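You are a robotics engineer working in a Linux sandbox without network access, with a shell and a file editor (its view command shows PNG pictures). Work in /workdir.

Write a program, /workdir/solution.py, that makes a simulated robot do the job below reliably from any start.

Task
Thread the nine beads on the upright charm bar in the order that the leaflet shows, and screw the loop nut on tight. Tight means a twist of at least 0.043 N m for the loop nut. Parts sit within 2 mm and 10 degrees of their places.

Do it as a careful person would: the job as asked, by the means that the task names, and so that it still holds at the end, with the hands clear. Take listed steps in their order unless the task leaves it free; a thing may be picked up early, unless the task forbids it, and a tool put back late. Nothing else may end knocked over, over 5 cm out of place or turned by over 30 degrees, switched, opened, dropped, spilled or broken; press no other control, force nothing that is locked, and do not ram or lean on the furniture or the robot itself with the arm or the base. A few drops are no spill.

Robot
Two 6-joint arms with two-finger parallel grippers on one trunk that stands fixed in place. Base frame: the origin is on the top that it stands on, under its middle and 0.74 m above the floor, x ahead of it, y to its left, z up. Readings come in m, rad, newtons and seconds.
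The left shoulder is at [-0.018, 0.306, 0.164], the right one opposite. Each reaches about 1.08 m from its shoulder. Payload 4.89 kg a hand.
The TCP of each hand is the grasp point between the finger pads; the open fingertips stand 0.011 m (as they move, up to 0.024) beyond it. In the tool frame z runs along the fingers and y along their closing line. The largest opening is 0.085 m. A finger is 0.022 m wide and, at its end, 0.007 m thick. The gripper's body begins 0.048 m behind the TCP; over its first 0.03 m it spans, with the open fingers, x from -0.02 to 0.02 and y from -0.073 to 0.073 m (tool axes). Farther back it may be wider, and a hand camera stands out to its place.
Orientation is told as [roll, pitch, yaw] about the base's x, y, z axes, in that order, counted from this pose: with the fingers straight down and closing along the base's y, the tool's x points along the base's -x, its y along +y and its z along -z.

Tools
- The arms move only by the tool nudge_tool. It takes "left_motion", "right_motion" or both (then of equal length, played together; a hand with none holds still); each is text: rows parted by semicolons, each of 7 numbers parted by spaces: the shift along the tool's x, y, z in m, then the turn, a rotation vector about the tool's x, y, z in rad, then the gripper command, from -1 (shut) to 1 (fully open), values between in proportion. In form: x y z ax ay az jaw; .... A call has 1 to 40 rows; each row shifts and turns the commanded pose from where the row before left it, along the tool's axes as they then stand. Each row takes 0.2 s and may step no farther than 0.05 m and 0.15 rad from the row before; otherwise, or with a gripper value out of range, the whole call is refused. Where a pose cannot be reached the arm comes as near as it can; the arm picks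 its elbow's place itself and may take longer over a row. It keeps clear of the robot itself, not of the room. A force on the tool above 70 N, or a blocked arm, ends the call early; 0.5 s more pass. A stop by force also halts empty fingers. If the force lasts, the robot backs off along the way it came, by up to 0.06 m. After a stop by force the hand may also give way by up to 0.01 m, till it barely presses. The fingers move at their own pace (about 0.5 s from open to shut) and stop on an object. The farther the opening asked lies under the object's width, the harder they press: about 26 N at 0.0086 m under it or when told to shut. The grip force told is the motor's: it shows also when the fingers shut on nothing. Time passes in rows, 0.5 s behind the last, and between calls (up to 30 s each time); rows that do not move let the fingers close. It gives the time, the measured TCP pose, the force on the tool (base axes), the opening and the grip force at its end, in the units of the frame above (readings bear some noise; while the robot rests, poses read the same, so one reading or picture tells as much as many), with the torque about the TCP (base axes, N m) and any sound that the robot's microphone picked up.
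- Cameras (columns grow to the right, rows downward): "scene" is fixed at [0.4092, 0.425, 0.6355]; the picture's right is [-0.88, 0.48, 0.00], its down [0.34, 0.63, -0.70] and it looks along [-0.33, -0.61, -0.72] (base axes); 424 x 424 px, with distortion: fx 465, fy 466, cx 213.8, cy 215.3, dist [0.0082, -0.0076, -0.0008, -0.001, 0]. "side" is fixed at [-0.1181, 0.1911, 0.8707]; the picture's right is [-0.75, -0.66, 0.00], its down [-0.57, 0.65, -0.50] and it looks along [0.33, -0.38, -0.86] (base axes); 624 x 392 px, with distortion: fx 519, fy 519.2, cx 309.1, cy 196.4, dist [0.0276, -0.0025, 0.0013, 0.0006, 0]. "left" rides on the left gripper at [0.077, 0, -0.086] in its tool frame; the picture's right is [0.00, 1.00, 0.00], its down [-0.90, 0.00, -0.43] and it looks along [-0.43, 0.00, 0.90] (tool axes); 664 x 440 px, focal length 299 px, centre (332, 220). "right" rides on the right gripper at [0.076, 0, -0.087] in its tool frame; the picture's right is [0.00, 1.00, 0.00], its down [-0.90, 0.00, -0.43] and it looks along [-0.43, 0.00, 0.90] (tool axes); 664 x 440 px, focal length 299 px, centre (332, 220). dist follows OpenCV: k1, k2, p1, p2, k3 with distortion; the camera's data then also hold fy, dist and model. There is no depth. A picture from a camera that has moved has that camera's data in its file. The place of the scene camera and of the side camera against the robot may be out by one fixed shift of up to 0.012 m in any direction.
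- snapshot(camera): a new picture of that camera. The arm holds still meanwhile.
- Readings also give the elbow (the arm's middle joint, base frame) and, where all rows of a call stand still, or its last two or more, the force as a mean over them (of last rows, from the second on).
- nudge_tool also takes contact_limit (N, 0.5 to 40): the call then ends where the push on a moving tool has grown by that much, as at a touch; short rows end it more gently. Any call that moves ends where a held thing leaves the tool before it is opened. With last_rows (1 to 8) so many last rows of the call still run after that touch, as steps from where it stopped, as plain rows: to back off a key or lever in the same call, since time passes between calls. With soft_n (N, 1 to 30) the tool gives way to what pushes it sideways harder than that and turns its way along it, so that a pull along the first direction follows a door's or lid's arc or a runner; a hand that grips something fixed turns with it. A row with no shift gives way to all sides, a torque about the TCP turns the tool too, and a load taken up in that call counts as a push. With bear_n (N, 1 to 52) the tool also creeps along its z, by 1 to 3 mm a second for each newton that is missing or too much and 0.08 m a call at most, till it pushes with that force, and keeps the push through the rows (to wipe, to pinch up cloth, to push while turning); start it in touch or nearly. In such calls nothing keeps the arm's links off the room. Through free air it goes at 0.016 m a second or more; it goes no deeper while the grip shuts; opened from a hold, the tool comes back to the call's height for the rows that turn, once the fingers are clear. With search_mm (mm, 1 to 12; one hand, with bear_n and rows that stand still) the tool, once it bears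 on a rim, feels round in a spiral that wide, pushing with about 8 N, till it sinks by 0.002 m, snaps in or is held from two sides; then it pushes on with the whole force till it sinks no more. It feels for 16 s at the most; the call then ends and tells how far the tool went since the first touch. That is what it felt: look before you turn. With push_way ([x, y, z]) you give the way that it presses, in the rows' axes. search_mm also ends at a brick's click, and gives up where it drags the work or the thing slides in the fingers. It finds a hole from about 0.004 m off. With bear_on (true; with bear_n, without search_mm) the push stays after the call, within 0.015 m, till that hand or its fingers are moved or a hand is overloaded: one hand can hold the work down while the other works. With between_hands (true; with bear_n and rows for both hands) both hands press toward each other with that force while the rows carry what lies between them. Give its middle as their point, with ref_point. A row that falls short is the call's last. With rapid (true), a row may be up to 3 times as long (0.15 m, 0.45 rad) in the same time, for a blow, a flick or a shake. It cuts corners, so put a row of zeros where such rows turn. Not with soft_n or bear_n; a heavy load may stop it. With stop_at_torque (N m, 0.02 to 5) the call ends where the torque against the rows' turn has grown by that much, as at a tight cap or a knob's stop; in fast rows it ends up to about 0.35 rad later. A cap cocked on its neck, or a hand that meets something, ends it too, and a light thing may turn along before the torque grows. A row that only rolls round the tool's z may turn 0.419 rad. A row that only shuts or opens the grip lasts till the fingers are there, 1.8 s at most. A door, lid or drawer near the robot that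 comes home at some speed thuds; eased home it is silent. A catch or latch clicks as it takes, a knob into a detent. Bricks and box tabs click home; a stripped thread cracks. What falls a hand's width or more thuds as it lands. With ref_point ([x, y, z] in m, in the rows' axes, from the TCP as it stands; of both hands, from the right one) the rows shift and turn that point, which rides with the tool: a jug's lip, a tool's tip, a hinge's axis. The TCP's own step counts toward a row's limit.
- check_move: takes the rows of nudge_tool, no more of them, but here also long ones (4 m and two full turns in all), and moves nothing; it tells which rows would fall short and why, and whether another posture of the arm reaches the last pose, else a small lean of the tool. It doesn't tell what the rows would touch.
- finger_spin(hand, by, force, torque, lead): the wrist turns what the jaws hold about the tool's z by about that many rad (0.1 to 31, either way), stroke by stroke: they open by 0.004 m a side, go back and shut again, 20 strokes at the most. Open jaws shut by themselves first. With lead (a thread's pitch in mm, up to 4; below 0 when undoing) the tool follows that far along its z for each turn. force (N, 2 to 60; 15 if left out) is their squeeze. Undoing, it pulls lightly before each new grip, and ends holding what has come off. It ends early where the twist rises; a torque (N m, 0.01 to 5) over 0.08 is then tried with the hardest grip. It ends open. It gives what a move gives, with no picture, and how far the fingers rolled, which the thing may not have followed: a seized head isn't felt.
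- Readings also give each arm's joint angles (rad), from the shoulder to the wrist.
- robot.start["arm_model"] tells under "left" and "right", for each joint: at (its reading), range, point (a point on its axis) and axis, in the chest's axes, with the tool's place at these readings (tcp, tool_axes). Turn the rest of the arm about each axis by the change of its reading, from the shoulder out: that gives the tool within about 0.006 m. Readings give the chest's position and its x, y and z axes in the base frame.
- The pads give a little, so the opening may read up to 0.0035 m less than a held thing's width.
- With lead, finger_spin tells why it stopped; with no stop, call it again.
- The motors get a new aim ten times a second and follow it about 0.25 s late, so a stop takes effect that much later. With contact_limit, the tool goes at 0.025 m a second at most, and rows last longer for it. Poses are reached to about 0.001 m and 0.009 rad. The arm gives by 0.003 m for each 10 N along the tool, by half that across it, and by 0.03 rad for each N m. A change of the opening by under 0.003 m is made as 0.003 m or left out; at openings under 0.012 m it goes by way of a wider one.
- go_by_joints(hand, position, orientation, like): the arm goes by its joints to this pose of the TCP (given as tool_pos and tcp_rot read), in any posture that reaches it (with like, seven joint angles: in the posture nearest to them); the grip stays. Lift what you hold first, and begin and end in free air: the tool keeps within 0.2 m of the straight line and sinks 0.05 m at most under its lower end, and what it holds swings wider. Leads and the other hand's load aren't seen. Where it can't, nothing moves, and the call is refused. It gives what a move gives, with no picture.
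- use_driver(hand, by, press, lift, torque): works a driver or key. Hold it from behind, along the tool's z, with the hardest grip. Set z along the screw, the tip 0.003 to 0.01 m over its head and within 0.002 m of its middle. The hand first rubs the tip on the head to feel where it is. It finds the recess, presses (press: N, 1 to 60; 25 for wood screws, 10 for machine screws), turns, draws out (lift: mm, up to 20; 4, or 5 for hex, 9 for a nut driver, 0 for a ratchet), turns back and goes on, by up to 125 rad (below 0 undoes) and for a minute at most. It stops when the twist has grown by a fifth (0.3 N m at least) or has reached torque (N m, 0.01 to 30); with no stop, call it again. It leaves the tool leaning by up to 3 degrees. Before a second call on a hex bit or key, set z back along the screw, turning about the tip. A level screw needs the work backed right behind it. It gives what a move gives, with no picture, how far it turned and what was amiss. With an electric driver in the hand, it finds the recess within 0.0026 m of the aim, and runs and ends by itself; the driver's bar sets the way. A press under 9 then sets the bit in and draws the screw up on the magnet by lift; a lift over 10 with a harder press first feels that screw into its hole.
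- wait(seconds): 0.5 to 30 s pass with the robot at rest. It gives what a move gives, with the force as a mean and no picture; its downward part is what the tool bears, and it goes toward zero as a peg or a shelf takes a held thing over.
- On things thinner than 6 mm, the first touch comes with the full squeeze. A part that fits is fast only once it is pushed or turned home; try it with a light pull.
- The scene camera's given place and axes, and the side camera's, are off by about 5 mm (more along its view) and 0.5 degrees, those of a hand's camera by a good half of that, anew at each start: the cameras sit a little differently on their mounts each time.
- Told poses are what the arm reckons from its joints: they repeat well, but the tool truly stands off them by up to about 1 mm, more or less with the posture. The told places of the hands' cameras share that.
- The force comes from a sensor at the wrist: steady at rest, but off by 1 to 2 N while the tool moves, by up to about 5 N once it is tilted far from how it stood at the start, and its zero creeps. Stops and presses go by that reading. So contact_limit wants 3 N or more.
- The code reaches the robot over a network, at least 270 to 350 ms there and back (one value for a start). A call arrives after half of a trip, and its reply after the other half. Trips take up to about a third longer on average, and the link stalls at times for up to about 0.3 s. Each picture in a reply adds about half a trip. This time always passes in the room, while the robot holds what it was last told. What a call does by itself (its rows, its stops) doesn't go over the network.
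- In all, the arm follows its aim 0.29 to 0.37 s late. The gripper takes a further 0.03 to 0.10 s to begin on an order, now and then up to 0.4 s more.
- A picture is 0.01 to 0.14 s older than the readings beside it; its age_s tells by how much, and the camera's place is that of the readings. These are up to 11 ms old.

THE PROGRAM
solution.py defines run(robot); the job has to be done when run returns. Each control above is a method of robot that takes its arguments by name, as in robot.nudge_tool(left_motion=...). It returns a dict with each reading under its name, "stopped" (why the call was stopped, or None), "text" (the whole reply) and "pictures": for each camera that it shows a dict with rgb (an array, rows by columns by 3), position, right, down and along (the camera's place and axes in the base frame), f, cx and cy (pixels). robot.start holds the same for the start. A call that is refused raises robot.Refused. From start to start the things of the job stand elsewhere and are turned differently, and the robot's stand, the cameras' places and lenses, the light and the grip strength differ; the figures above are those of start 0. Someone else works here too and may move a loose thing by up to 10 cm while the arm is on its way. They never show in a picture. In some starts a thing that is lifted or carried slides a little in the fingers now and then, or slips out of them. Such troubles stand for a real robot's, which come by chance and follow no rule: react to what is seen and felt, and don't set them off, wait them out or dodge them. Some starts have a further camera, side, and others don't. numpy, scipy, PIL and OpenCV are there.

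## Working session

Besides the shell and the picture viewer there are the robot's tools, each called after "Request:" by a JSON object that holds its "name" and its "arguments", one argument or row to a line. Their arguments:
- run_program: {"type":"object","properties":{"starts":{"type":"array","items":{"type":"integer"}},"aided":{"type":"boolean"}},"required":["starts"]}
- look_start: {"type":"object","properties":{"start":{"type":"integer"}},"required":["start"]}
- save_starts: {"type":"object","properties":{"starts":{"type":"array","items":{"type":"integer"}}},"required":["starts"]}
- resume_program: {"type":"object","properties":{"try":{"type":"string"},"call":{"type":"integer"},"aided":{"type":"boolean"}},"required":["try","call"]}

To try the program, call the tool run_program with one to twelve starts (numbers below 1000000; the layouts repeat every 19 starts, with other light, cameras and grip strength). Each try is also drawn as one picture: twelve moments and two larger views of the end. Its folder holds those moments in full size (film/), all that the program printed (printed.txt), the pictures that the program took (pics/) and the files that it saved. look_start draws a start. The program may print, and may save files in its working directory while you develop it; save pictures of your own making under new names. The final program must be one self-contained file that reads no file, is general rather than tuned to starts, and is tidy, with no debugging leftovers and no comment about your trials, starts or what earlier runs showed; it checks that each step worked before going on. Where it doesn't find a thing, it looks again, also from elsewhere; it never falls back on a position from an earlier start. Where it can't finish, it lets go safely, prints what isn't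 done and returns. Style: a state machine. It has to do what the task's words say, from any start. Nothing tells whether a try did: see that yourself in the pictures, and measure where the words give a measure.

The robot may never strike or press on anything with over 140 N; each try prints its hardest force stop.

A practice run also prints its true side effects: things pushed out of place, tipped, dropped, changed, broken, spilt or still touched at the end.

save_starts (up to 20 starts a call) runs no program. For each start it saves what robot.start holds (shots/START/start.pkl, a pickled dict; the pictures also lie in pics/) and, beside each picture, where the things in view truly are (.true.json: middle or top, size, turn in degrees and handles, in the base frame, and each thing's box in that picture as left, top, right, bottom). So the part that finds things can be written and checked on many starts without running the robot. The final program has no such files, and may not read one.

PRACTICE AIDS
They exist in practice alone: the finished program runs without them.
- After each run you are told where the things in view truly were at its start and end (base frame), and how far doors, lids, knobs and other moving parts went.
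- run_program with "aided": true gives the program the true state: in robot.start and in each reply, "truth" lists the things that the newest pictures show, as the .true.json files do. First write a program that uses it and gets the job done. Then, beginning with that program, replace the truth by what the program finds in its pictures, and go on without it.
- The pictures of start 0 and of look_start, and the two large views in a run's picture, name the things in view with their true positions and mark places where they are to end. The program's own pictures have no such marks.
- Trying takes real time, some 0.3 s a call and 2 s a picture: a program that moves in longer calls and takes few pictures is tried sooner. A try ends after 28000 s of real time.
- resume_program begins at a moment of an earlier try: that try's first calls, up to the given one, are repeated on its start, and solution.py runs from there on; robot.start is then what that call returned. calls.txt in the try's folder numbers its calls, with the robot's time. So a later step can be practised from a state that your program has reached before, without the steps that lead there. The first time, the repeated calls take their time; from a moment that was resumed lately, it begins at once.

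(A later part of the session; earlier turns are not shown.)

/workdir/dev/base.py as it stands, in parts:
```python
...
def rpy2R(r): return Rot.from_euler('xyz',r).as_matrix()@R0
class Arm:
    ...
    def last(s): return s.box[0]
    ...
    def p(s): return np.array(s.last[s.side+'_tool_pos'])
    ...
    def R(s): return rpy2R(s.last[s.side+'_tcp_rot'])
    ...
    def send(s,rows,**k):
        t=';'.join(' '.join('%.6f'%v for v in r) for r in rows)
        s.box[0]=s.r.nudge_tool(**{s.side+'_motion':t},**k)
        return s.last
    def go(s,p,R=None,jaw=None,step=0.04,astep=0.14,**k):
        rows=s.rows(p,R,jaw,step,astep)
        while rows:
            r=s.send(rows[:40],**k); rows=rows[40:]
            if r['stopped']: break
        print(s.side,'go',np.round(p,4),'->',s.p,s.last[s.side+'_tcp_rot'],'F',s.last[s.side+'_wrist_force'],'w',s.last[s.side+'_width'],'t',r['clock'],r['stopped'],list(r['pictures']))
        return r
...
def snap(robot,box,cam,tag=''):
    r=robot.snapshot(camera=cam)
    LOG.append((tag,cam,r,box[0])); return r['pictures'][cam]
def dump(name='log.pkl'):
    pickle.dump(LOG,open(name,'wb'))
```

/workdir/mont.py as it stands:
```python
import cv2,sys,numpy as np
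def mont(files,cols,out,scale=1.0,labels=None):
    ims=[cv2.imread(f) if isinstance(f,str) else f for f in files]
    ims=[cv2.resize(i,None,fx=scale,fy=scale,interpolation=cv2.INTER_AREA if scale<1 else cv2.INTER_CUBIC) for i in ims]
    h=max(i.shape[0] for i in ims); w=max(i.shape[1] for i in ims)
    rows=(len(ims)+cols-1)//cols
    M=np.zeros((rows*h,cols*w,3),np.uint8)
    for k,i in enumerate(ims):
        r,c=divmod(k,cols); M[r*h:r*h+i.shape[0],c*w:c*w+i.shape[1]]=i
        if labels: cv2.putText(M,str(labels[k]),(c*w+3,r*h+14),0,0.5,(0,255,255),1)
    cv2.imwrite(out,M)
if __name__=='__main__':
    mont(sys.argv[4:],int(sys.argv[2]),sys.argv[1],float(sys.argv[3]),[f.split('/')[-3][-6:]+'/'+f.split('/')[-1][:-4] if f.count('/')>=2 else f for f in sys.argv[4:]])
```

View /workdir/view/a.png

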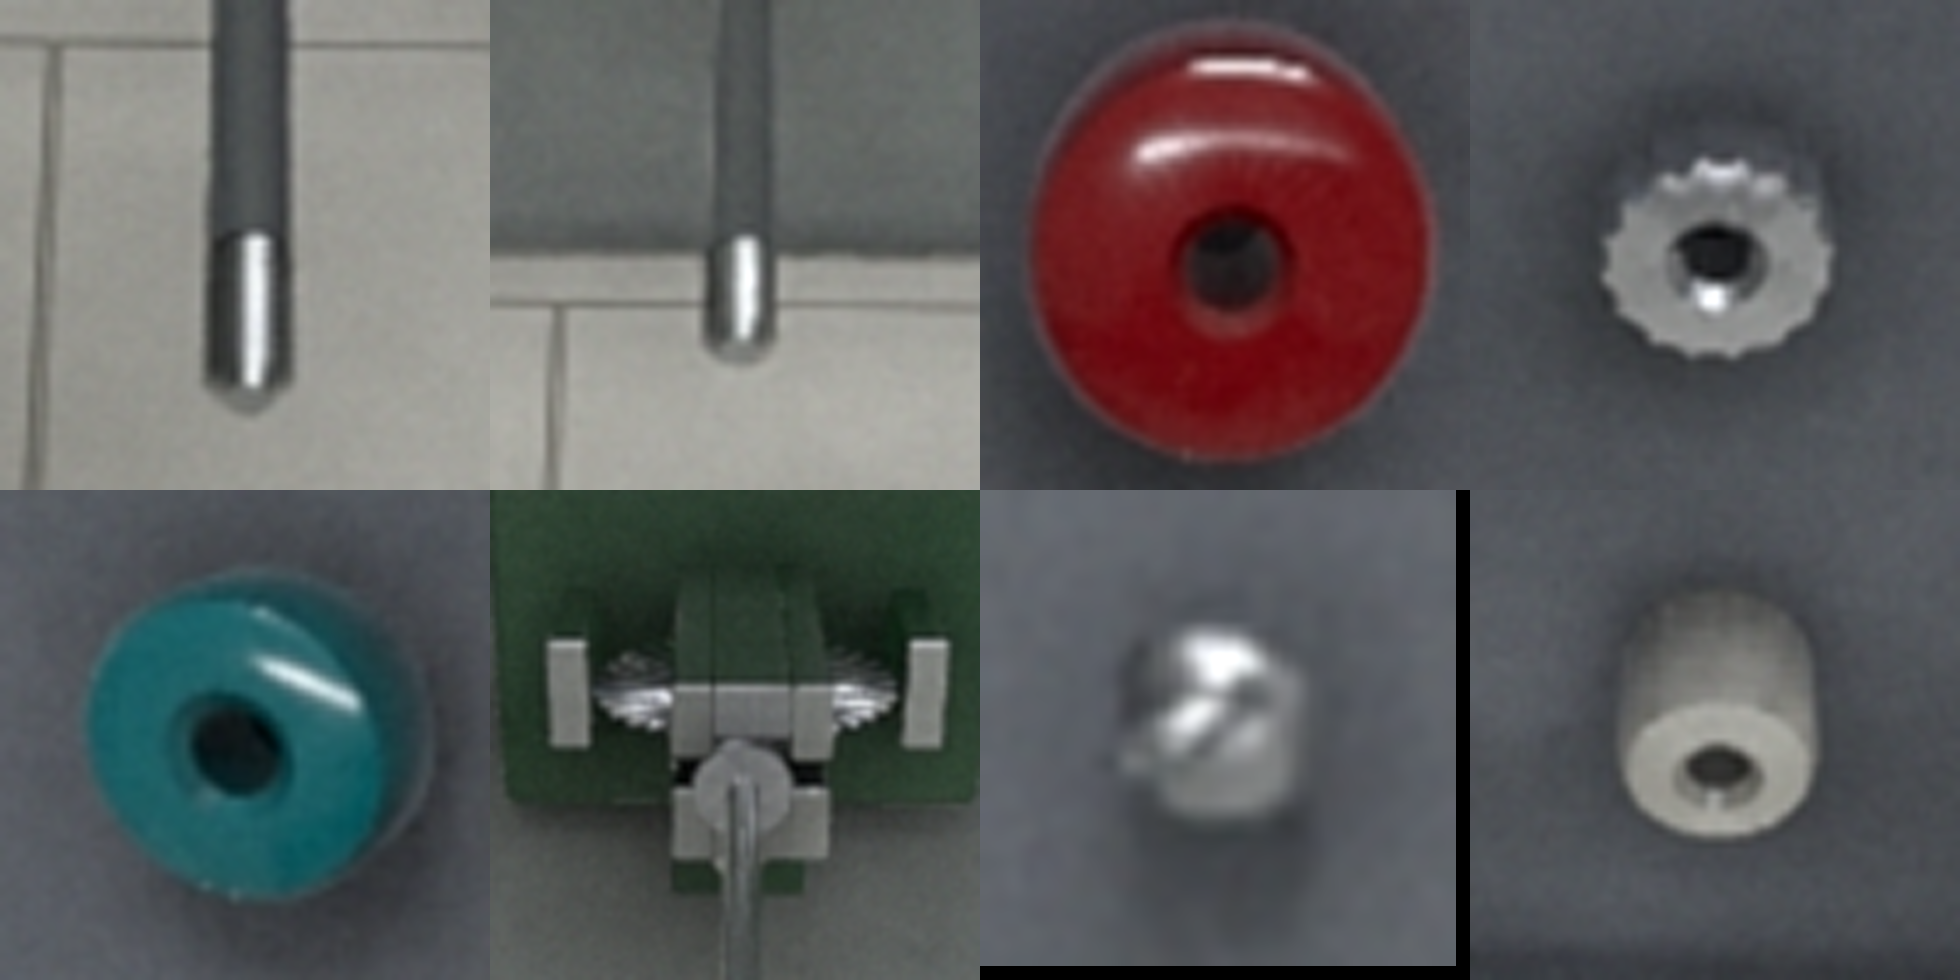

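View /workdir/view/b.png

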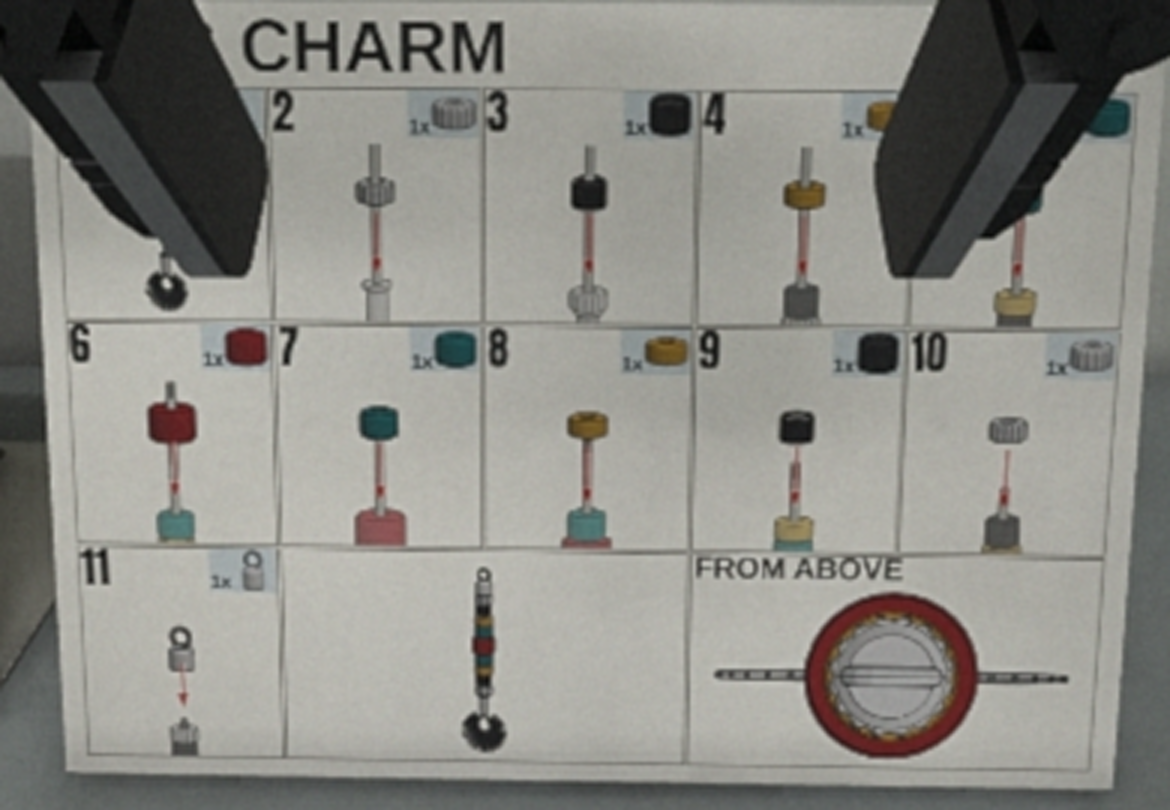

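```bash
cd /workdir; cat >> dev/base.py <<'E'
def park(robot,box):
    L=Arm(robot,'left',box); R=Arm(robot,'right',box)
    c=np.array([0.06,-0.42]); 
    R.go([*R.p[:2],0.42])
    d=R.p[:2]-c; a0=np.arctan2(d[1],d[0]); r0=np.linalg.norm(d); a1=-2.3
    rows=[]; p=R.p; Rr=R.R
    n=int(abs(a1-a0)/0.07)+1
    for i in range(1,n+1):
        a=a0+(a1-a0)*i/n; r=r0+(0.5-r0)*i/n
        q=np.array([c[0]+r*np.cos(a),c[1]+r*np.sin(a),0.42]); Q=rpy2R([0,0,a-a0])
        rows+=R.rows(q,Q,p0=p,Rs=Rr,step=0.049); p=q; Rr=Q
    r=R.send(rows); print(r['text'])
    L.go([*L.p[:2],0.38])
E
cat > dev/e2.py <<'E'
def run(robot):
    box=[robot.start]; L=Arm(robot,'left',box); R=Arm(robot,'right',box)
    park(robot,box); snap(robot,box,'right','parked');snap(robot,box,'side','parked')
    L.go([0.26,-0.1,0.30],rpy2R([0,0,0])); snap(robot,box,'left','over')
    L.go([0.26,-0.142,0.22],rpy2R([0,0,0]))
    def st(t): print(t,L.p,L.last['left_tcp_rot'],L.last['left_joint angles'],L.last['left_wrist_force'],L.last['left_wrist_torque'],L.last['left_width'],L.last['clock'])
    for ax in range(3):
        for sg in (1,-1):
            for i in range(4):
                r=[0]*6+[1]; r[ax]=sg*0.0003
                L.send([r]); st('ax%d %d'%(ax,sg))
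    for i in range(3):
        L.send([[0]*6+[1]]); st('zero')
    for i in range(4):
        L.send([[0,0,0,0,0.003,0,1]]); st('pitch')
    for j in (0.5,0,-0.2,-0.4,-0.6,-0.8,-1):
        L.jaw=j; L.send([[0]*6+[j]]); st('jaw %g'%j)
        if j in (0,-0.6,-1): snap(robot,box,'left','jaw')
    for y in (0,0.8,-0.8):
        L.go([0.122,-0.305,0.25],rpy2R([0,0,y]),jaw=-0.2)
        t=';'.join(' '.join('%.6f'%v for v in r) for r in L.rows([0.122,-0.305,0.03]))
        print(robot.check_move(left_motion=t))
    L.go([0.121,-0.257,0.25],rpy2R([0,0,0]))
    L.go([0.19,-0.257,0.15],rpy2R([0,0,0])); snap(robot,box,'left','rt')
    L.go([0.19,-0.257,0.06],rpy2R([0,0,0])); snap(robot,box,'left','nut')
    L.go([0.121,-0.257,0.06],rpy2R([0,0,0])); snap(robot,box,'left','nut')
    L.go([0.121,-0.257,0.03],rpy2R([0,0,0])); snap(robot,box,'left','nut');snap(robot,box,'side','nut');snap(robot,box,'scene','nut')
    L.go([0.121,-0.257,0.25],rpy2R([0,0,0]))
    dump()
E
cat dev/base.py dev/e2.py > solution.py
```

```text
(no output)
```

Request:
{"name": "run_program", "arguments": {
  "starts": [0],
  "aided": true
}}

```text
start 0: the program ran to its end; ended at 79 s after 67 calls; force stops 0; side effects: none; picture: runs/004_start0/film.png
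truly, at the start (base frame, m): ribbed bead middle [0.235, 0.038, 0.008], turned -92.0 degrees; barrel bead middle [0.122, -0.305, 0.011], turned -89.0 degrees; ring bead middle [0.283, -0.012, 0.008], turned -92.0 degrees; barrel bead middle [0.171, -0.256, 0.01], turned -89.0 degrees; drum bead middle [0.185, 0.04, 0.012], turned -92.0 degrees; barrel bead middle [0.183, -0.008, 0.01], turned -92.0 degrees; ring bead middle [0.172, -0.304, 0.008], turned -89.0 degrees; barrel bead middle [0.221, -0.255, 0.011], turned -89.0 degrees; ribbed bead middle [0.222, -0.303, 0.008], turned -89.0 degrees; loop nut middle [0.121, -0.257, 0.017], turned -64.0 degrees; charm leaflet middle [0.488, -0.127, 0.133], turned -91.0 degrees; charm bar middle [0.26, -0.142, 0.094], turned -90.0 degrees; spare bead middle [0.285, 0.036, 0.011], turned -92.0 degrees; square stone middle [0.325, 0.135, 0.01], turned -117.0 degrees; spare bead middle [0.233, -0.01, 0.01], turned -92.0 degrees; bead tray middle [0.234, 0.014, 0.005], turned -92.0 degrees
truly, at the end (base frame, m): ribbed bead middle [0.235, 0.038, 0.008], turned -92.0 degrees; barrel bead middle [0.122, -0.305, 0.011], turned -89.0 degrees; ring bead middle [0.283, -0.012, 0.008], turned -92.0 degrees; barrel bead middle [0.171, -0.256, 0.01], turned -89.0 degrees; drum bead middle [0.185, 0.04, 0.012], turned -92.0 degrees; barrel bead middle [0.183, -0.008, 0.01], turned -92.0 degrees; ring bead middle [0.172, -0.304, 0.008], turned -89.0 degrees; barrel bead middle [0.221, -0.255, 0.011], turned -89.0 degrees; ribbed bead middle [0.222, -0.303, 0.008], turned -89.0 degrees; loop nut middle [0.121, -0.257, 0.017], turned -64.0 degrees; bead tray middle [0.172, -0.28, 0.005], turned -89.0 degrees; charm bar middle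 [0.26, -0.142, 0.094], turned -90.0 degrees; spare bead middle [0.233, -0.01, 0.01], turned -92.0 degrees; bead tray middle [0.234, 0.014, 0.005], turned -92.0 degrees; spare bead middle [0.285, 0.036, 0.011], turned -92.0 degrees; charm leaflet middle [0.488, -0.127, 0.133], turned -91.0 degrees
': [0.004, 0.016]}, {'name': 'drum bead', 'centre': [0.185, 0.04, 0.012], 'size': [0.022, 0.022, 0.016], 'yaw': -92.0, 'tilt': 0, 'foot_top_z': [0.004, 0.02]}, {'name': 'barrel bead', 'centre': [0.183, -0.008, 0.01], 'size': [0.017, 0.017, 0.012], 'yaw': -92.0, 'tilt': 0, 'foot_top_z': [0.004, 0.016]}, {'name': 'ring bead', 'centre': [0.172, -0.304, 0.008], 'size': [0.017, 0.017, 0.008], 'yaw': -89.0, 'tilt': 0, 'foot_top_z': [0.004, 0.012]}, {'name': 'barrel bead', 'centre': [0.221, -0.255, 0.011], 'size': [0.015, 0.015, 0.013], 'yaw': -89.0, 'tilt': 0, 'foot_top_z': [0.004, 0.017]}, {'name': 'ribbed bead', 'centre': [0.222, -0.303, 0.008], 'size': [0.016, 0.016, 0.008], 'yaw': -89.0, 'tilt': 0, 'foot_top_z': [0.004, 0.012]}, {'name': 'loop nut', 'centre': [0.121, -0.257, 0.017], 'size': [0.014, 0.014, 0.026], 'yaw': -64.0, 'tilt': 0, 'foot_top_z': [0.004, 0.03]}, {'name': 'bead tray', 'centre': [0.172, -0.28, 0.005], 'size': [0.125, 0.175, 0.009], 'yaw': -89.0, 'tilt': 0, 'foot_top_z': [0.0, 0.009]}, {'name': 'charm bar', 'centre': [0.26, -0.142, 0.094], 'size': [0.045, 0.012, 0.163], 'yaw': -90.0, 'tilt': 1, 'foot_top_z': [0.012, 0.176]}, {'name': 'spare bead', 'centre': [0.233, -0.01, 0.01], 'size': [0.017, 0.017, 0.012], 'yaw': -92.0, 'tilt': 0, 'foot_top_z': [0.004, 0.016]}, {'name': 'bead tray', 'centre': [0.234, 0.014, 0.005], 'size': [0.125, 0.175, 0.009], 'yaw': -92.0, 'tilt': 0, 'foot_top_z': [0.0, 0.009]}, {'name': 'charm leaflet', 'centre': [0.488, -0.127, 0.133],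 'size': [0.42, 0.193, 0.265], 'yaw': -91.0, 'tilt': 0, 'foot_top_z': [0.0, 0.265]}, {'name': 'spare bead', 'centre': [0.285, 0.036, 0.011], 'size': [0.015, 0.015, 0.013], 'yaw': -92.0, 'tilt': 0, 'foot_top_z': [0.004, 0.017]}], 'pictures': {}}
left go [ 0.121 -0.257  0.25 ] -> [ 0.121  -0.2566  0.2501] [-0.002, -0.002, 0.01] F [-0.4, 0.3, 0.4] w 0.034 t 68.0 None []
left go [ 0.19  -0.257  0.15 ] -> [ 0.1899 -0.2571  0.1501] [0.007, 0.004, -0.002] F [-0.6, 0.3, 0.6] w 0.034 t 69.7 None []
left go [ 0.19  -0.257  0.06 ] -> [ 0.1896 -0.257   0.06  ] [-0.002, 0.0, -0.002] F [-0.7, 0.3, 0.7] w 0.034 t 71.7 None []
left go [ 0.121 -0.257  0.06 ] -> [ 0.121  -0.2568  0.0596] [-0.002, -0.002, -0.002] F [-0.2, -0.2, -0.1] w 0.034 t 73.4 None []
left go [ 0.121 -0.257  0.03 ] -> [ 0.1208 -0.2576  0.0299] [0.002, 0.002, -0.002] F [-0.1, 0.1, 0.7] w 0.034 t 75.0 None []
left go [ 0.121 -0.257  0.25 ] -> [ 0.1209 -0.2568  0.2507] [0.002, -0.003, 0.005] F [-0.9, 0.7, -0.2] w 0.034 t 78.5 None []
```

```bash
cd /workdir; D=$(ls -d runs/* | tail -1); cut -c1-700 $D/printed.txt;  python3 mont.py view/a.png 3 1 $(ls $D/pics/*.png | tail -n +5 | head -12)
```

```text
right go [ 0.3257 -0.7776  0.42  ] -> [ 0.3256 -0.7775  0.4206] [-0.002, 0.0, 0.0] F [0.0, -0.1, -0.2] w 0.0852 t 1.2 None []
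clock: 6.2
left_tool_pos: [0.4737, -0.0272, 0.2952]
left_tcp_rot: [0.0, 0.0, -0.002]
left_wrist_force: [0.0, -0.1, 0.0]
left_wrist_torque: [0.01, 0.01, 0.0]
left_width: 0.0852
left_grasp_force: 0.1
left_joint angles: [0.602, 0.248, 0.0, 1.421, 1.669, 1.571, 0.602]
left_elbow: [0.1421, 0.355, 0.5761]
right_tool_pos: [-0.2731, -0.7928, 0.4193]
right_tcp_rot: [0.0, 0.003, -1.365]
right_wrist_force: [-0.4, -0.5, 0.3]
right_wrist_torque: [0.07, -0.04, -0.01]
right_width: 0.0852
right_grasp_force: 0.0
right_joint angles: [-2.569, -0.007, 0.0, 1.393, 1.384, 1.574, -1.204]
right_elbow: [0.0659, -0.424, 0.5889]
right joints allow a turn about the tool's z of: [4.189, -1.745]
chest position: [0.0001, -0.0001, 0.164]
chest axes: [[1.0, -0.0002, 0.0], [0.0002, 1.0, 0.0], [0.0, 0.0, 1.0]]
left go [ 0.4737 -0.0272  0.38  ] -> [ 0.4742 -0.0267  0.38  ] [0.0, 0.0, 0.0] F [-0.5, 0.5, -0.5] w 0.0852 t 7.7 None []
left go [ 0.26 -0.1   0.3 ] -> [ 0.2599 -0.1003  0.3003] [0.001, -0.002, 0.0] F [-0.1, 0.2, 0.2] w 0.0852 t 10.9 None []
left go [ 0.26  -0.142  0.22 ] -> [ 0.2591 -0.1423  0.2194] [0.003, 0.0, 0.0] F [0.3, 0.1, -0.1] w 0.0852 t 12.9 None []
ax0 1 [ 0.2593 -0.1421  0.2197] [0.001, 0.0, 0.0] [1.004, 0.253, 0.0, 1.613, 1.864, 1.571, 1.004] [0.0, 0.2, 0.2] [-0.01, 0.0, 0.01] 0.0852 14.0
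ax0 1 [ 0.2593 -0.1421  0.2196] [0.001, 0.0, 0.0] [1.004, 0.253, 0.0, 1.613, 1.864, 1.571, 1.004] [0.2, 0.3, 0.1] [-0.02, 0.04, 0.02] 0.0852 15.2
ax0 1 [ 0.2593 -0.1421  0.2197] [0.001, 0.0, 0.0] [1.004, 0.253, 0.0, 1.613, 1.864, 1.571, 1.004] [0.2, 0.3, 0.2] [-0.02, 0.03, 0.0] 0.0852 16.2
ax0 1 [ 0.2585 -0.1416  0.2197] [0.0, 0.0, 0.0] [1.004, 0.251, 0.0, 1.614, 1.866, 1.571, 1.004] [-0.4, 0.1, 0.8] [0.0, -0.06, 0.0] 0.0852 17.3
ax0 -1 [ 0.2585 -0.1416  0.2197] [0.001, 0.0, 0.0] [1.004, 0.251, 0.0, 1.614, 1.864, 1.571, 1.004] [-0.3, 0.1, 0.6] [0.0, -0.04, 0.01] 0.0852 18.4
ax0 -1 [ 0.2593 -0.142   0.2197] [0.001, 0.0, 0.0] [1.004, 0.253, 0.0, 1.613, 1.864, 1.571, 1.004] [-0.1, 0.1, 0.6] [-0.01, 0.0, 0.01] 0.0852 19.6
ax0 -1 [ 0.2593 -0.142   0.2197] [0.001, 0.0, 0.0] [1.004, 0.253, 0.0, 1.613, 1.864, 1.571, 1.004] [-0.1, 0.2, 0.7] [-0.01, -0.01, 0.01] 0.0852 20.7
ax0 -1 [ 0.2593 -0.142   0.2197] [0.001, 0.0, 0.0] [1.004, 0.253, 0.0, 1.613, 1.864, 1.571, 1.004] [0.0, 0.2, 0.8] [-0.01, 0.02, 0.01] 0.0852 21.7
ax1 1 [ 0.2593 -0.142   0.2197] [0.001, 0.0, 0.0] [1.004, 0.253, 0.0, 1.613, 1.864, 1.571, 1.004] [-0.2, 0.3, 0.7] [-0.04, -0.03, 0.01] 0.0852 22.8
ax1 1 [ 0.26   -0.1413  0.2196] [0.0, 0.0, 0.0] [1.002, 0.251, 0.0, 1.614, 1.866, 1.571, 1.002] [0.1, 0.4, 0.9] [-0.05, 0.01, 0.0] 0.0852 23.9
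ax1 1 [ 0.26   -0.1413  0.2196] [0.001, 0.0, 0.0] [1.002, 0.251, 0.0, 1.614, 1.864, 1.571, 1.002] [0.1, 0.1, 0.8] [-0.01, 0.02, 0.0] 0.0852 25.1
ax1 1 [ 0.26   -0.1413  0.2196] [0.001, 0.0, 0.0] [1.002, 0.251, 0.0, 1.614, 1.864, 1.571, 1.002] [0.1, 0.3, 0.8] [-0.03, 0.01, 0.0] 0.0852 26.2
ax1 -1 [ 0.26   -0.1413  0.2196] [0.001, 0.0, 0.0] [1.002, 0.251, 0.0, 1.614, 1.864, 1.571, 1.002] [-0.1, 0.4, 0.7] [-0.05, -0.01, 0.0] 0.0852 27.3
ax1 -1 [ 0.26   -0.1413  0.2196] [0.001, 0.0, 0.0] [1.002, 0.251, 0.0, 1.614, 1.864, 1.571, 1.002] [-0.1, 0.3, 0.7] [-0.04, -0.01, 0.01] 0.0852 28.4
ax1 -1 [ 0.26   -0.1413  0.2196] [0.001, 0.0, 0.0] [1.002, 0.251, 0.0, 1.614, 1.864, 1.571, 1.002] [0.1, 0.3, 0.7] [-0.04, 0.02, 0.0] 0.0852 29.4
ax1 -1 [ 0.2592 -0.1422  0.2196] [0.001, 0.0, 0.0] [1.004, 0.253, 0.0, 1.613, 1.864, 1.571, 1.004] [0.3, 0.3, 0.9] [-0.04, 0.06, 0.0] 0.0852 30.5
ax2 1 [ 0.2593 -0.1421  0.2196] [0.001, 0.0, 0.0] [1.004, 0.253, 0.0, 1.613, 1.864, 1.571, 1.004] [0.4, 0.3, 0.7] [-0.04, 0.06, 0.01] 0.0852 31.6
ax2 1 [ 0.2593 -0.1421  0.2196] [0.001, 0.0, 0.0] [1.004, 0.253, 0.0, 1.613, 1.864, 1.571, 1.004] [0.3, 0.2, 0.9] [-0.02, 0.04, -0.01] 0.0852 32.7
ax2 1 [ 0.2593 -0.1421  0.2196] [0.001, 0.0, 0.0] [1.004, 0.253, 0.0, 1.613, 1.864, 1.571, 1.004] [0.5, 0.3, 0.8] [-0.05, 0.07, 0.0] 0.0852 33.8
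ax2 1 [ 0.2594 -0.1423  0.2186] [0.001, 0.0, 0.0] [1.004, 0.253, 0.0, 1.614, 1.868, 1.571, 1.004] [0.0, 0.6, 0.5] [-0.08, 0.02, 0.0] 0.0852 34.9
ax2 -1 [ 0.2594 -0.1422  0.2187] [0.001, 0.0, 0.0] [1.004, 0.253, 0.0, 1.614, 1.868, 1.571, 1.004] [0.0, 0.7, 0.3] [-0.09, 0.02, 0.0] 0.0852 36.0
ax2 -1 [ 0.2594 -0.1423  0.2196] [0.001, 0.0, 0.0] [1.004, 0.253, 0.0, 1.613, 1.864, 1.571, 1.004] [0.0, 0.1, 0.5] [-0.01, 0.0, 0.0] 0.0852 37.1
ax2 -1 [ 0.2594 -0.1424  0.2195] [0.001, 0.0, 0.0] [1.004, 0.253, 0.0, 1.613, 1.864, 1.571, 1.004] [-0.1, 0.1, 0.5] [0.0, -0.01, 0.0] 0.0852 38.2
ax2 -1 [ 0.2594 -0.1424  0.2195] [0.001, 0.0, 0.0] [1.004, 0.253, 0.0, 1.613, 1.864, 1.571, 1.004] [0.0, 0.0, 0.4] [0.02, 0.0, 0.0] 0.0852 39.3
zero [ 0.2594 -0.1424  0.2196] [0.001, 0.0, 0.0] [1.004, 0.253, 0.0, 1.613, 1.864, 1.571, 1.004] [0.2, 0.0, 0.4] [0.01, 0.03, 0.0] 0.0852 40.3
zero [ 0.2594 -0.1424  0.2195] [0.001, 0.0, 0.0] [1.004, 0.253, 0.0, 1.613, 1.864, 1.571, 1.004] [0.0, 0.2, 0.5] [-0.02, 0.01, 0.01] 0.0852 41.4
zero [ 0.2594 -0.1424  0.2195] [0.001, 0.0, 0.0] [1.004, 0.253, 0.0, 1.613, 1.864, 1.571, 1.004] [0.1, 0.0, 0.6] [0.01, 0.01, 0.0] 0.0852 42.5
pitch [ 0.2594 -0.1424  0.2195] [0.001, 0.0, 0.0] [1.004, 0.253, 0.0, 1.613, 1.864, 1.571, 1.004] [-0.1, 0.1, 0.5] [-0.02, 0.0, 0.0] 0.0852 43.6
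pitch [ 0.2596 -0.1422  0.2195] [-0.002, 0.012, 0.0] [0.998, 0.253, 0.0, 1.611, 1.861, 1.56, 0.998] [-0.1, 0.3, 0.2] [-0.03, -0.02, -0.01] 0.0852 44.6
pitch [ 0.2595 -0.1423  0.2195] [-0.002, 0.012, 0.0] [0.998, 0.253, 0.0, 1.611, 1.861, 1.559, 0.998] [0.0, 0.4, 0.3] [-0.05, 0.01, -0.01] 0.0852 45.7
pitch [ 0.2595 -0.1423  0.2195] [-0.002, 0.012, 0.0] [0.998, 0.253, 0.0, 1.611, 1.861, 1.559, 0.998] [-0.1, 0.2, 0.5] [-0.02, 0.0, -0.01] 0.0852 46.8
jaw 0.5 [ 0.2595 -0.1423  0.2195] [-0.002, 0.012, 0.0] [0.998, 0.253, 0.0, 1.611, 1.861, 1.559, 0.998] [0.1, 0.2, 0.2] [-0.02, 0.02, 0.0] 0.0643 48.3
jaw 0 [ 0.2595 -0.1422  0.2204] [-0.002, 0.012, 0.0] [0.998, 0.253, 0.0, 1.609, 1.859, 1.559, 0.998] [-0.6, 0.3, 0.0] [-0.03, -0.08, -0.01] 0.0424 49.6
jaw -0.2 [ 0.2595 -0.1422  0.2203] [-0.002, 0.012, 0.0] [0.998, 0.253, 0.0, 1.609, 1.859, 1.559, 0.998] [-0.6, 0.4, 0.0] [-0.03, -0.08, 0.0] 0.0343 51.4
jaw -0.4 [ 0.2595 -0.1422  0.2203] [-0.002, 0.012, 0.0] [0.998, 0.253, 0.0, 1.609, 1.859, 1.559, 0.998] [-0.5, 0.2, -0.2] [-0.01, -0.07, 0.0] 0.0252 52.7
jaw -0.6 [ 0.2595 -0.1422  0.2203] [-0.002, 0.012, 0.0] [0.998, 0.253, 0.0, 1.609, 1.859, 1.559, 0.998] [-0.3, 0.3, 0.1] [-0.03, -0.04, 0.0] 0.0173 54.0
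jaw -0.8 [ 0.2595 -0.1422  0.2202] [-0.002, 0.012, 0.0] [0.998, 0.253, 0.0, 1.609, 1.859, 1.559, 0.998] [-0.8, 0.5, -0.1] [-0.06, -0.12, -0.01] 0.0084 55.6
jaw -1 [ 0.2595 -0.1422  0.2202] [-0.002, 0.012, 0.0] [0.998, 0.253, 0.0, 1.609, 1.859, 1.559, 0.998] [-0.6, 0.2, -0.1] [-0.02, -0.08, 0.0] 0.0 56.9
left go [ 0.122 -0.305  0.25 ] -> [ 0.1222 -0.3047  0.2493] [0.005, 0.007, 0.0] F [0.1, 0.7, 0.4] w 0.034 t 59.6 None []
{'stopped': None, 'text': 'left hand would fall short: row 3, 4, 5, 6 (row 3: the arm would meet the other arm; short by 0.005 m and 0.0 rad; no clear posture reaches the last pose from here)', 'left hand would fall short': 'row 3, 4, 5, 6 (row 3: the arm would meet the other arm; short by 0.005 m and 0.0 rad; no clear posture reaches the last pose from here)', 'truth': [{'name': 'ribbed bead', 'centre': [0.235, 0.038, 0.008], 'size': [0.016, 0.016, 0.008], 'yaw': -92.0, 'tilt': 0, 'foot_top_z': [0.004, 0.012]}, {'name': 'barrel bead', 'centre': [0.122, -0.305, 0.011], 'size': [0.015, 0.015, 0.013], 'yaw': -89.0, 'tilt': 0, 'foot_top_z': [0.004, 0.017]}, {'name': 'ring bead', 'centre': [0.28
left go [ 0.122 -0.305  0.25 ] -> [ 0.1224 -0.3044  0.2505] [-0.007, -0.002, 0.801] F [-0.2, 0.5, 0.7] w 0.034 t 62.0 None []
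{'stopped': None, 'text': 'left hand would fall short: row 3, 4, 5, 6 (row 3: the arm would meet the other arm; short by 0.012 m and 0.0 rad; no clear posture reaches the last pose from here; it does with the tool turned by [-0.367, -0.384, 0.0] rad about the base axes)', 'left hand would fall short': 'row 3, 4, 5, 6 (row 3: the arm would meet the other arm; short by 0.012 m and 0.0 rad; no clear posture reaches the last pose from here; it does with the tool turned by [-0.367, -0.384, 0.0] rad about the base axes)', 'truth': [{'name': 'ribbed bead', 'centre': [0.235, 0.038, 0.008], 'size': [0.016, 0.016, 0.008], 'yaw': -92.0, 'tilt': 0, 'foot_top_z': [0.004, 0.012]}, {'name': 'barrel bead', 
left go [ 0.122 -0.305  0.25 ] -> [ 0.1216 -0.3053  0.2504] [-0.004, -0.001, -0.805] F [0.3, -0.1, 0.3] w 0.034 t 65.6 None []
{'stopped': None, 'text': 'left hand would fall short: row 4, 5, 6 (row 4: the arm would meet the other arm; short by 0.037 m and 0.0 rad; no clear posture reaches the last pose from here)', 'left hand would fall short': 'row 4, 5, 6 (row 4: the arm would meet the other arm; short by 0.037 m and 0.0 rad; no clear posture reaches the last pose from here)', 'truth': [{'name': 'ribbed bead', 'centre': [0.235, 0.038, 0.008], 'size': [0.016, 0.016, 0.008], 'yaw': -92.0, 'tilt': 0, 'foot_top_z': [0.004, 0.012]}, {'name': 'barrel bead', 'centre': [0.122, -0.305, 0.011], 'size': [0.015, 0.015, 0.013], 'yaw': -89.0, 'tilt': 0, 'foot_top_z': [0.004, 0.017]}, {'name': 'ring bead', 'centre': [0.283, -0.
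left go [ 0.121 -0.257  0.25 ] -> [ 0.121  -0.2566  0.2501] [-0.002, -0.002, 0.01] F [-0.4, 0.3, 0.4] w 0.034 t 68.0 None []
left go [ 0.19  -0.257  0.15 ] -> [ 0.1899 -0.2571  0.1501] [0.007, 0.004, -0.002] F [-0.6, 0.3, 0.6] w 0.034 t 69.7 None []
left go [ 0.19  -0.257  0.06 ] -> [ 0.1896 -0.257   0.06  ] [-0.002, 0.0, -0.002] F [-0.7, 0.3, 0.7] w 0.034 t 71.7 None []
left go [ 0.121 -0.257  0.06 ] -> [ 0.121  -0.2568  0.0596] [-0.002, -0.002, -0.002] F [-0.2, -0.2, -0.1] w 0.034 t 73.4 None []
left go [ 0.121 -0.257  0.03 ] -> [ 0.1208 -0.2576  0.0299] [0.002, 0.002, -0.002] F [-0.1, 0.1, 0.7] w 0.034 t 75.0 None []
left go [ 0.121 -0.257  0.25 ] -> [ 0.1209 -0.2568  0.2507] [0.002, -0.003, 0.005] F [-0.9, 0.7, -0.2] w 0.034 t 78.5 None []
```

View /workdir/view/a.png

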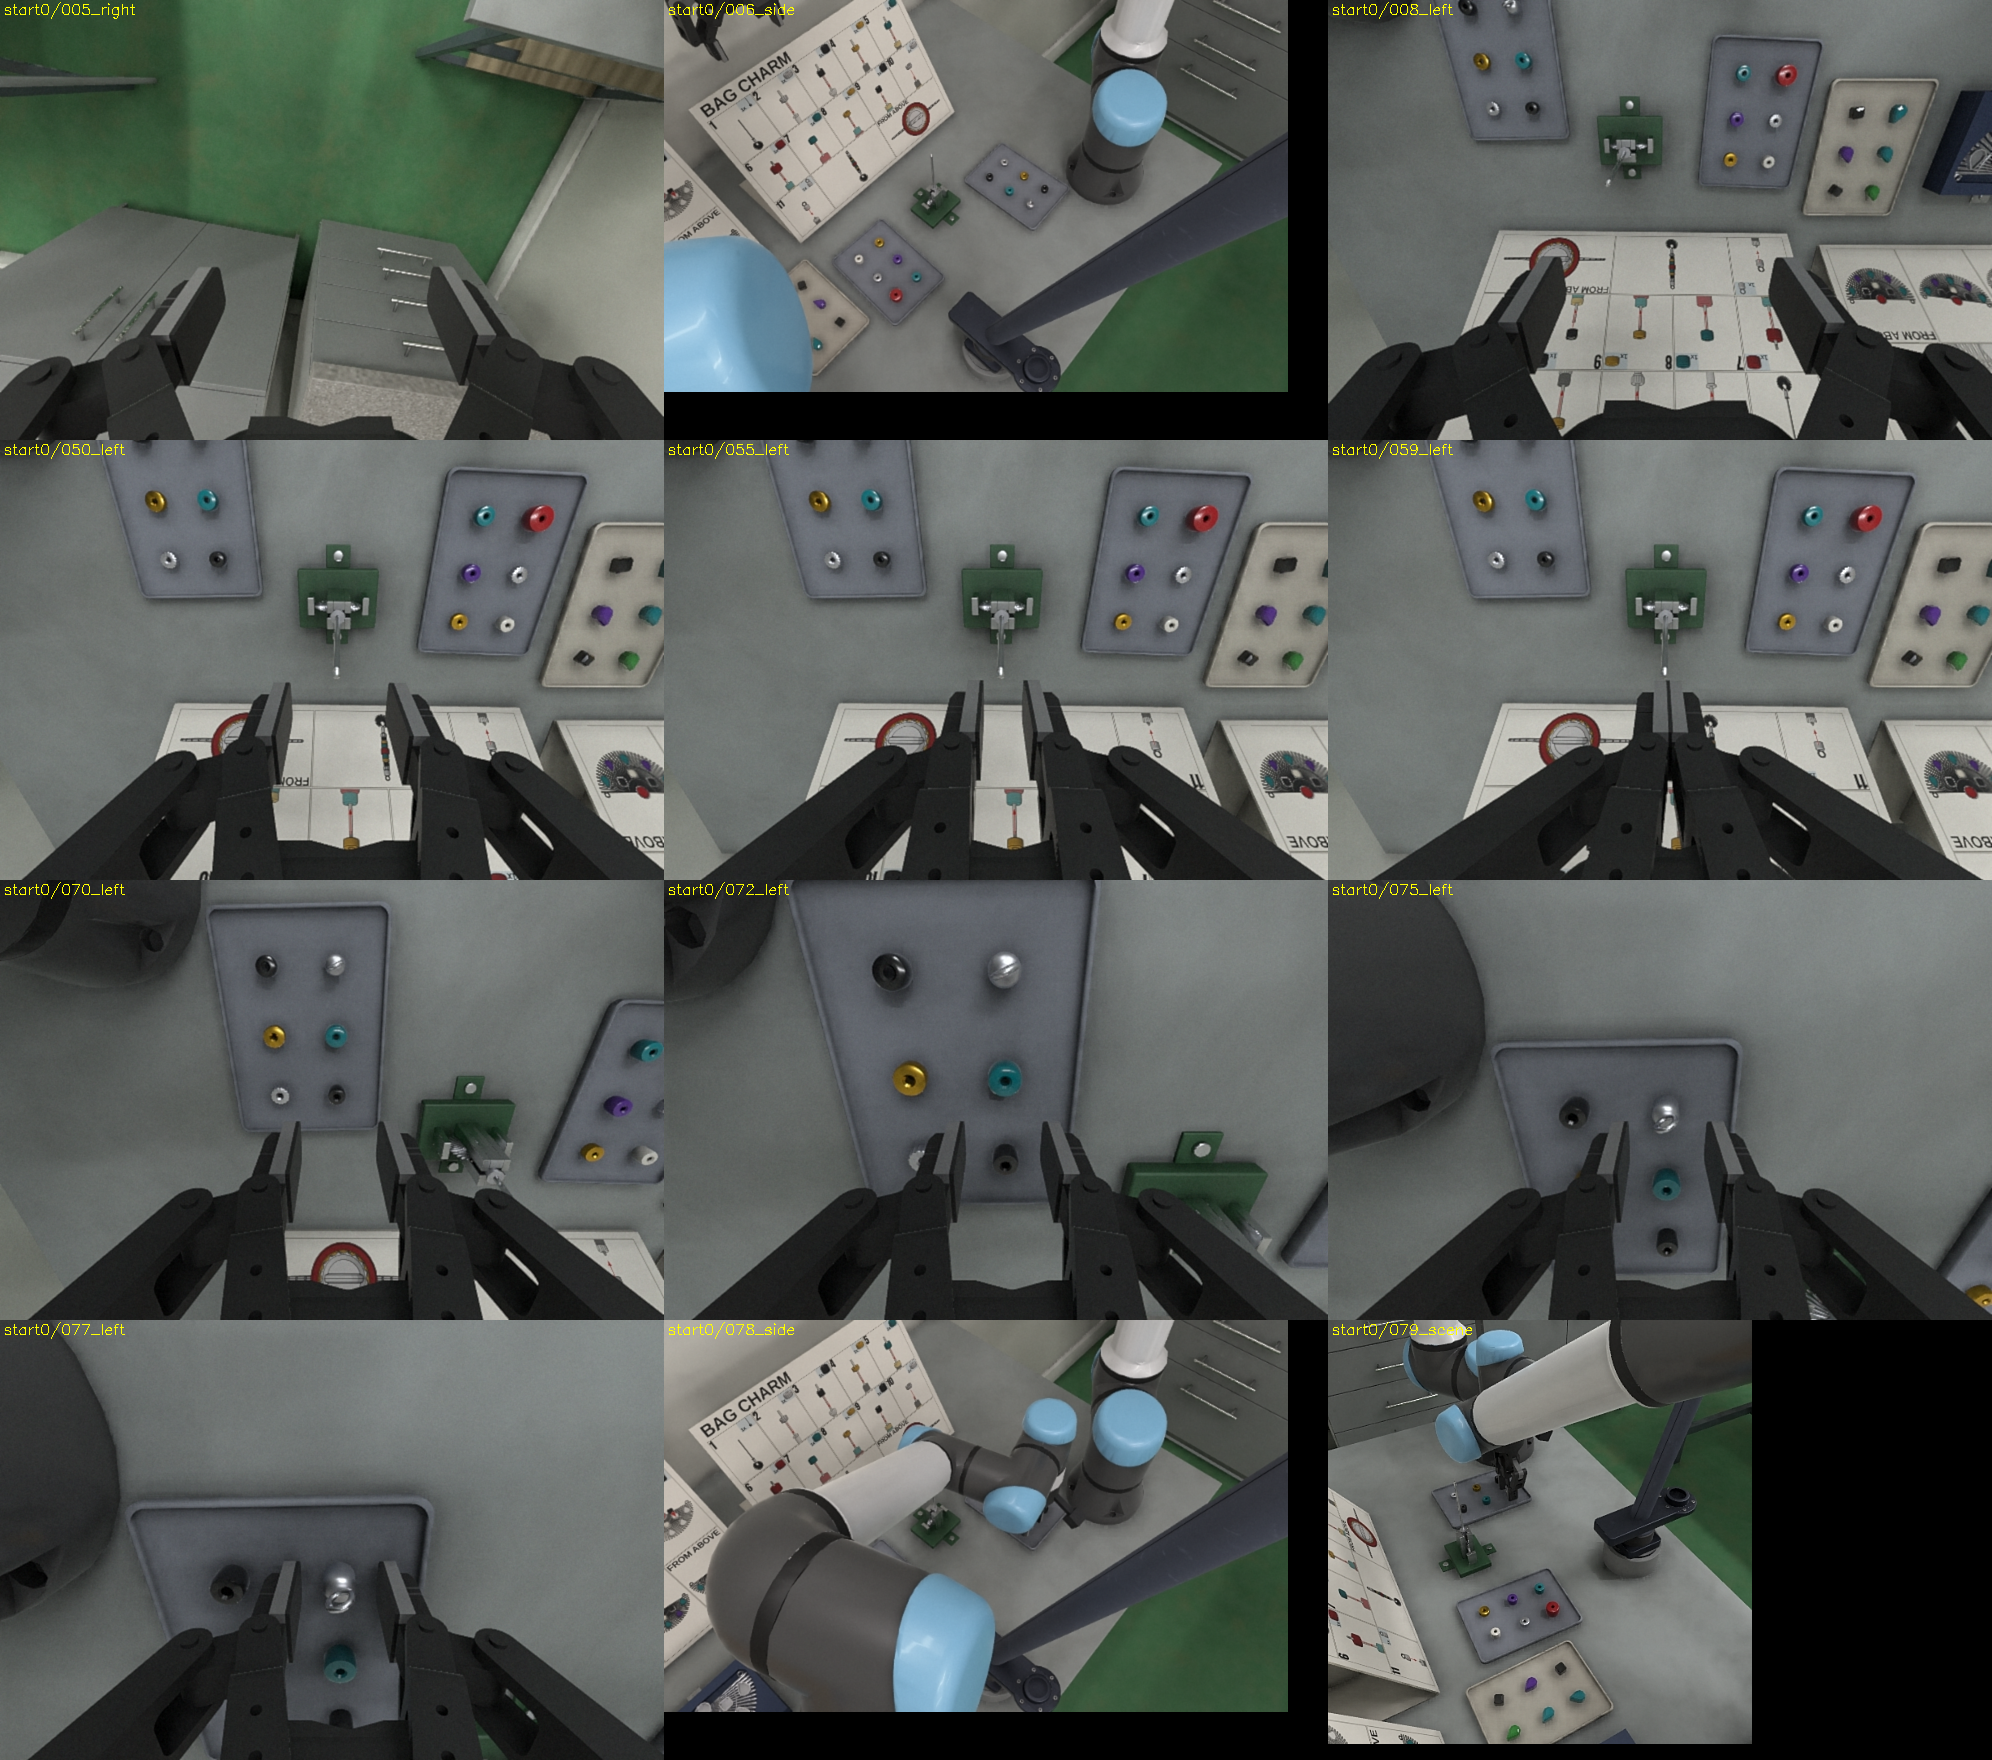

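```bash
cd /workdir; python3 - <<'E'
s=open('dev/base.py').read()
s=s.replace("r=R.send(rows); print(r['text'])","r=R.send(rows)")
open('dev/base.py','w').write(s)
E
cat > dev/e3.py <<'E'
def J(w): return w/0.0425-1
def run(robot):
    box=[robot.start]; L=Arm(robot,'left',box); R=Arm(robot,'right',box)
    park(robot,box)
    V=rpy2R([0,0,0])
    L.go([0.26,-0.142,0.30],V,jaw=1); snap(robot,box,'left','cal')
    L.go([0.26,-0.142,0.21],V); snap(robot,box,'left','cal')
    for y in (1.4,-1.4):
        L.go([0.26,-0.142,0.21],rpy2R([0,0,y])); snap(robot,box,'left','cal')
    L.go([0.26,-0.142,0.21],rpy2R([0,0.4,0])); snap(robot,box,'left','cal')
    L.go([0.26,-0.142,0.21],rpy2R([0,-0.3,0])); snap(robot,box,'left','cal')
    b=np.array([0.235,0.038])
    L.go([b[0]+0.077,b[1],0.21],V,jaw=J(0.034))
    L.go([b[0]+0.077,b[1],0.06],V); snap(robot,box,'left','top')
    L.go([b[0],b[1],0.06],V); snap(robot,box,'left','pre')
    r=L.go([b[0],b[1],0.02],V,contact_limit=4); print(r['text'])
    L.go([b[0],b[1],0.0295],V); snap(robot,box,'left','at')
    r=L.go(L.p,V,jaw=J(0.008)); print(r['text']); snap(robot,box,'left','held')
    L.go([b[0],b[1],0.22],V); snap(robot,box,'left','held')
    t=np.array([0.26,-0.142])
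    L.go([t[0],t[1],0.22],V); snap(robot,box,'left','above')
    L.go([t[0]-0.02,t[1],0.207],V); snap(robot,box,'left','beside')
    for dx,dy in [(0,0),(0.001,0),(0.002,0),(0.003,0),(-0.001,0),(-0.002,0),(-0.003,0),(0,0.001),(0,0.002),(0,0.003),(0,-0.001),(0,-0.002),(0,-0.003)]:
        print('try',dx,dy)
        L.go([t[0]+dx,t[1]+dy,0.206],V)
        r=L.go([t[0]+dx,t[1]+dy,0.186],V,contact_limit=3,step=0.002)
        L.go([L.p[0],L.p[1],0.22],V,step=0.01); snap(robot,box,'left','after')
    dump()
E
cat dev/base.py dev/e3.py > solution.py
```

```text
(no output)
```

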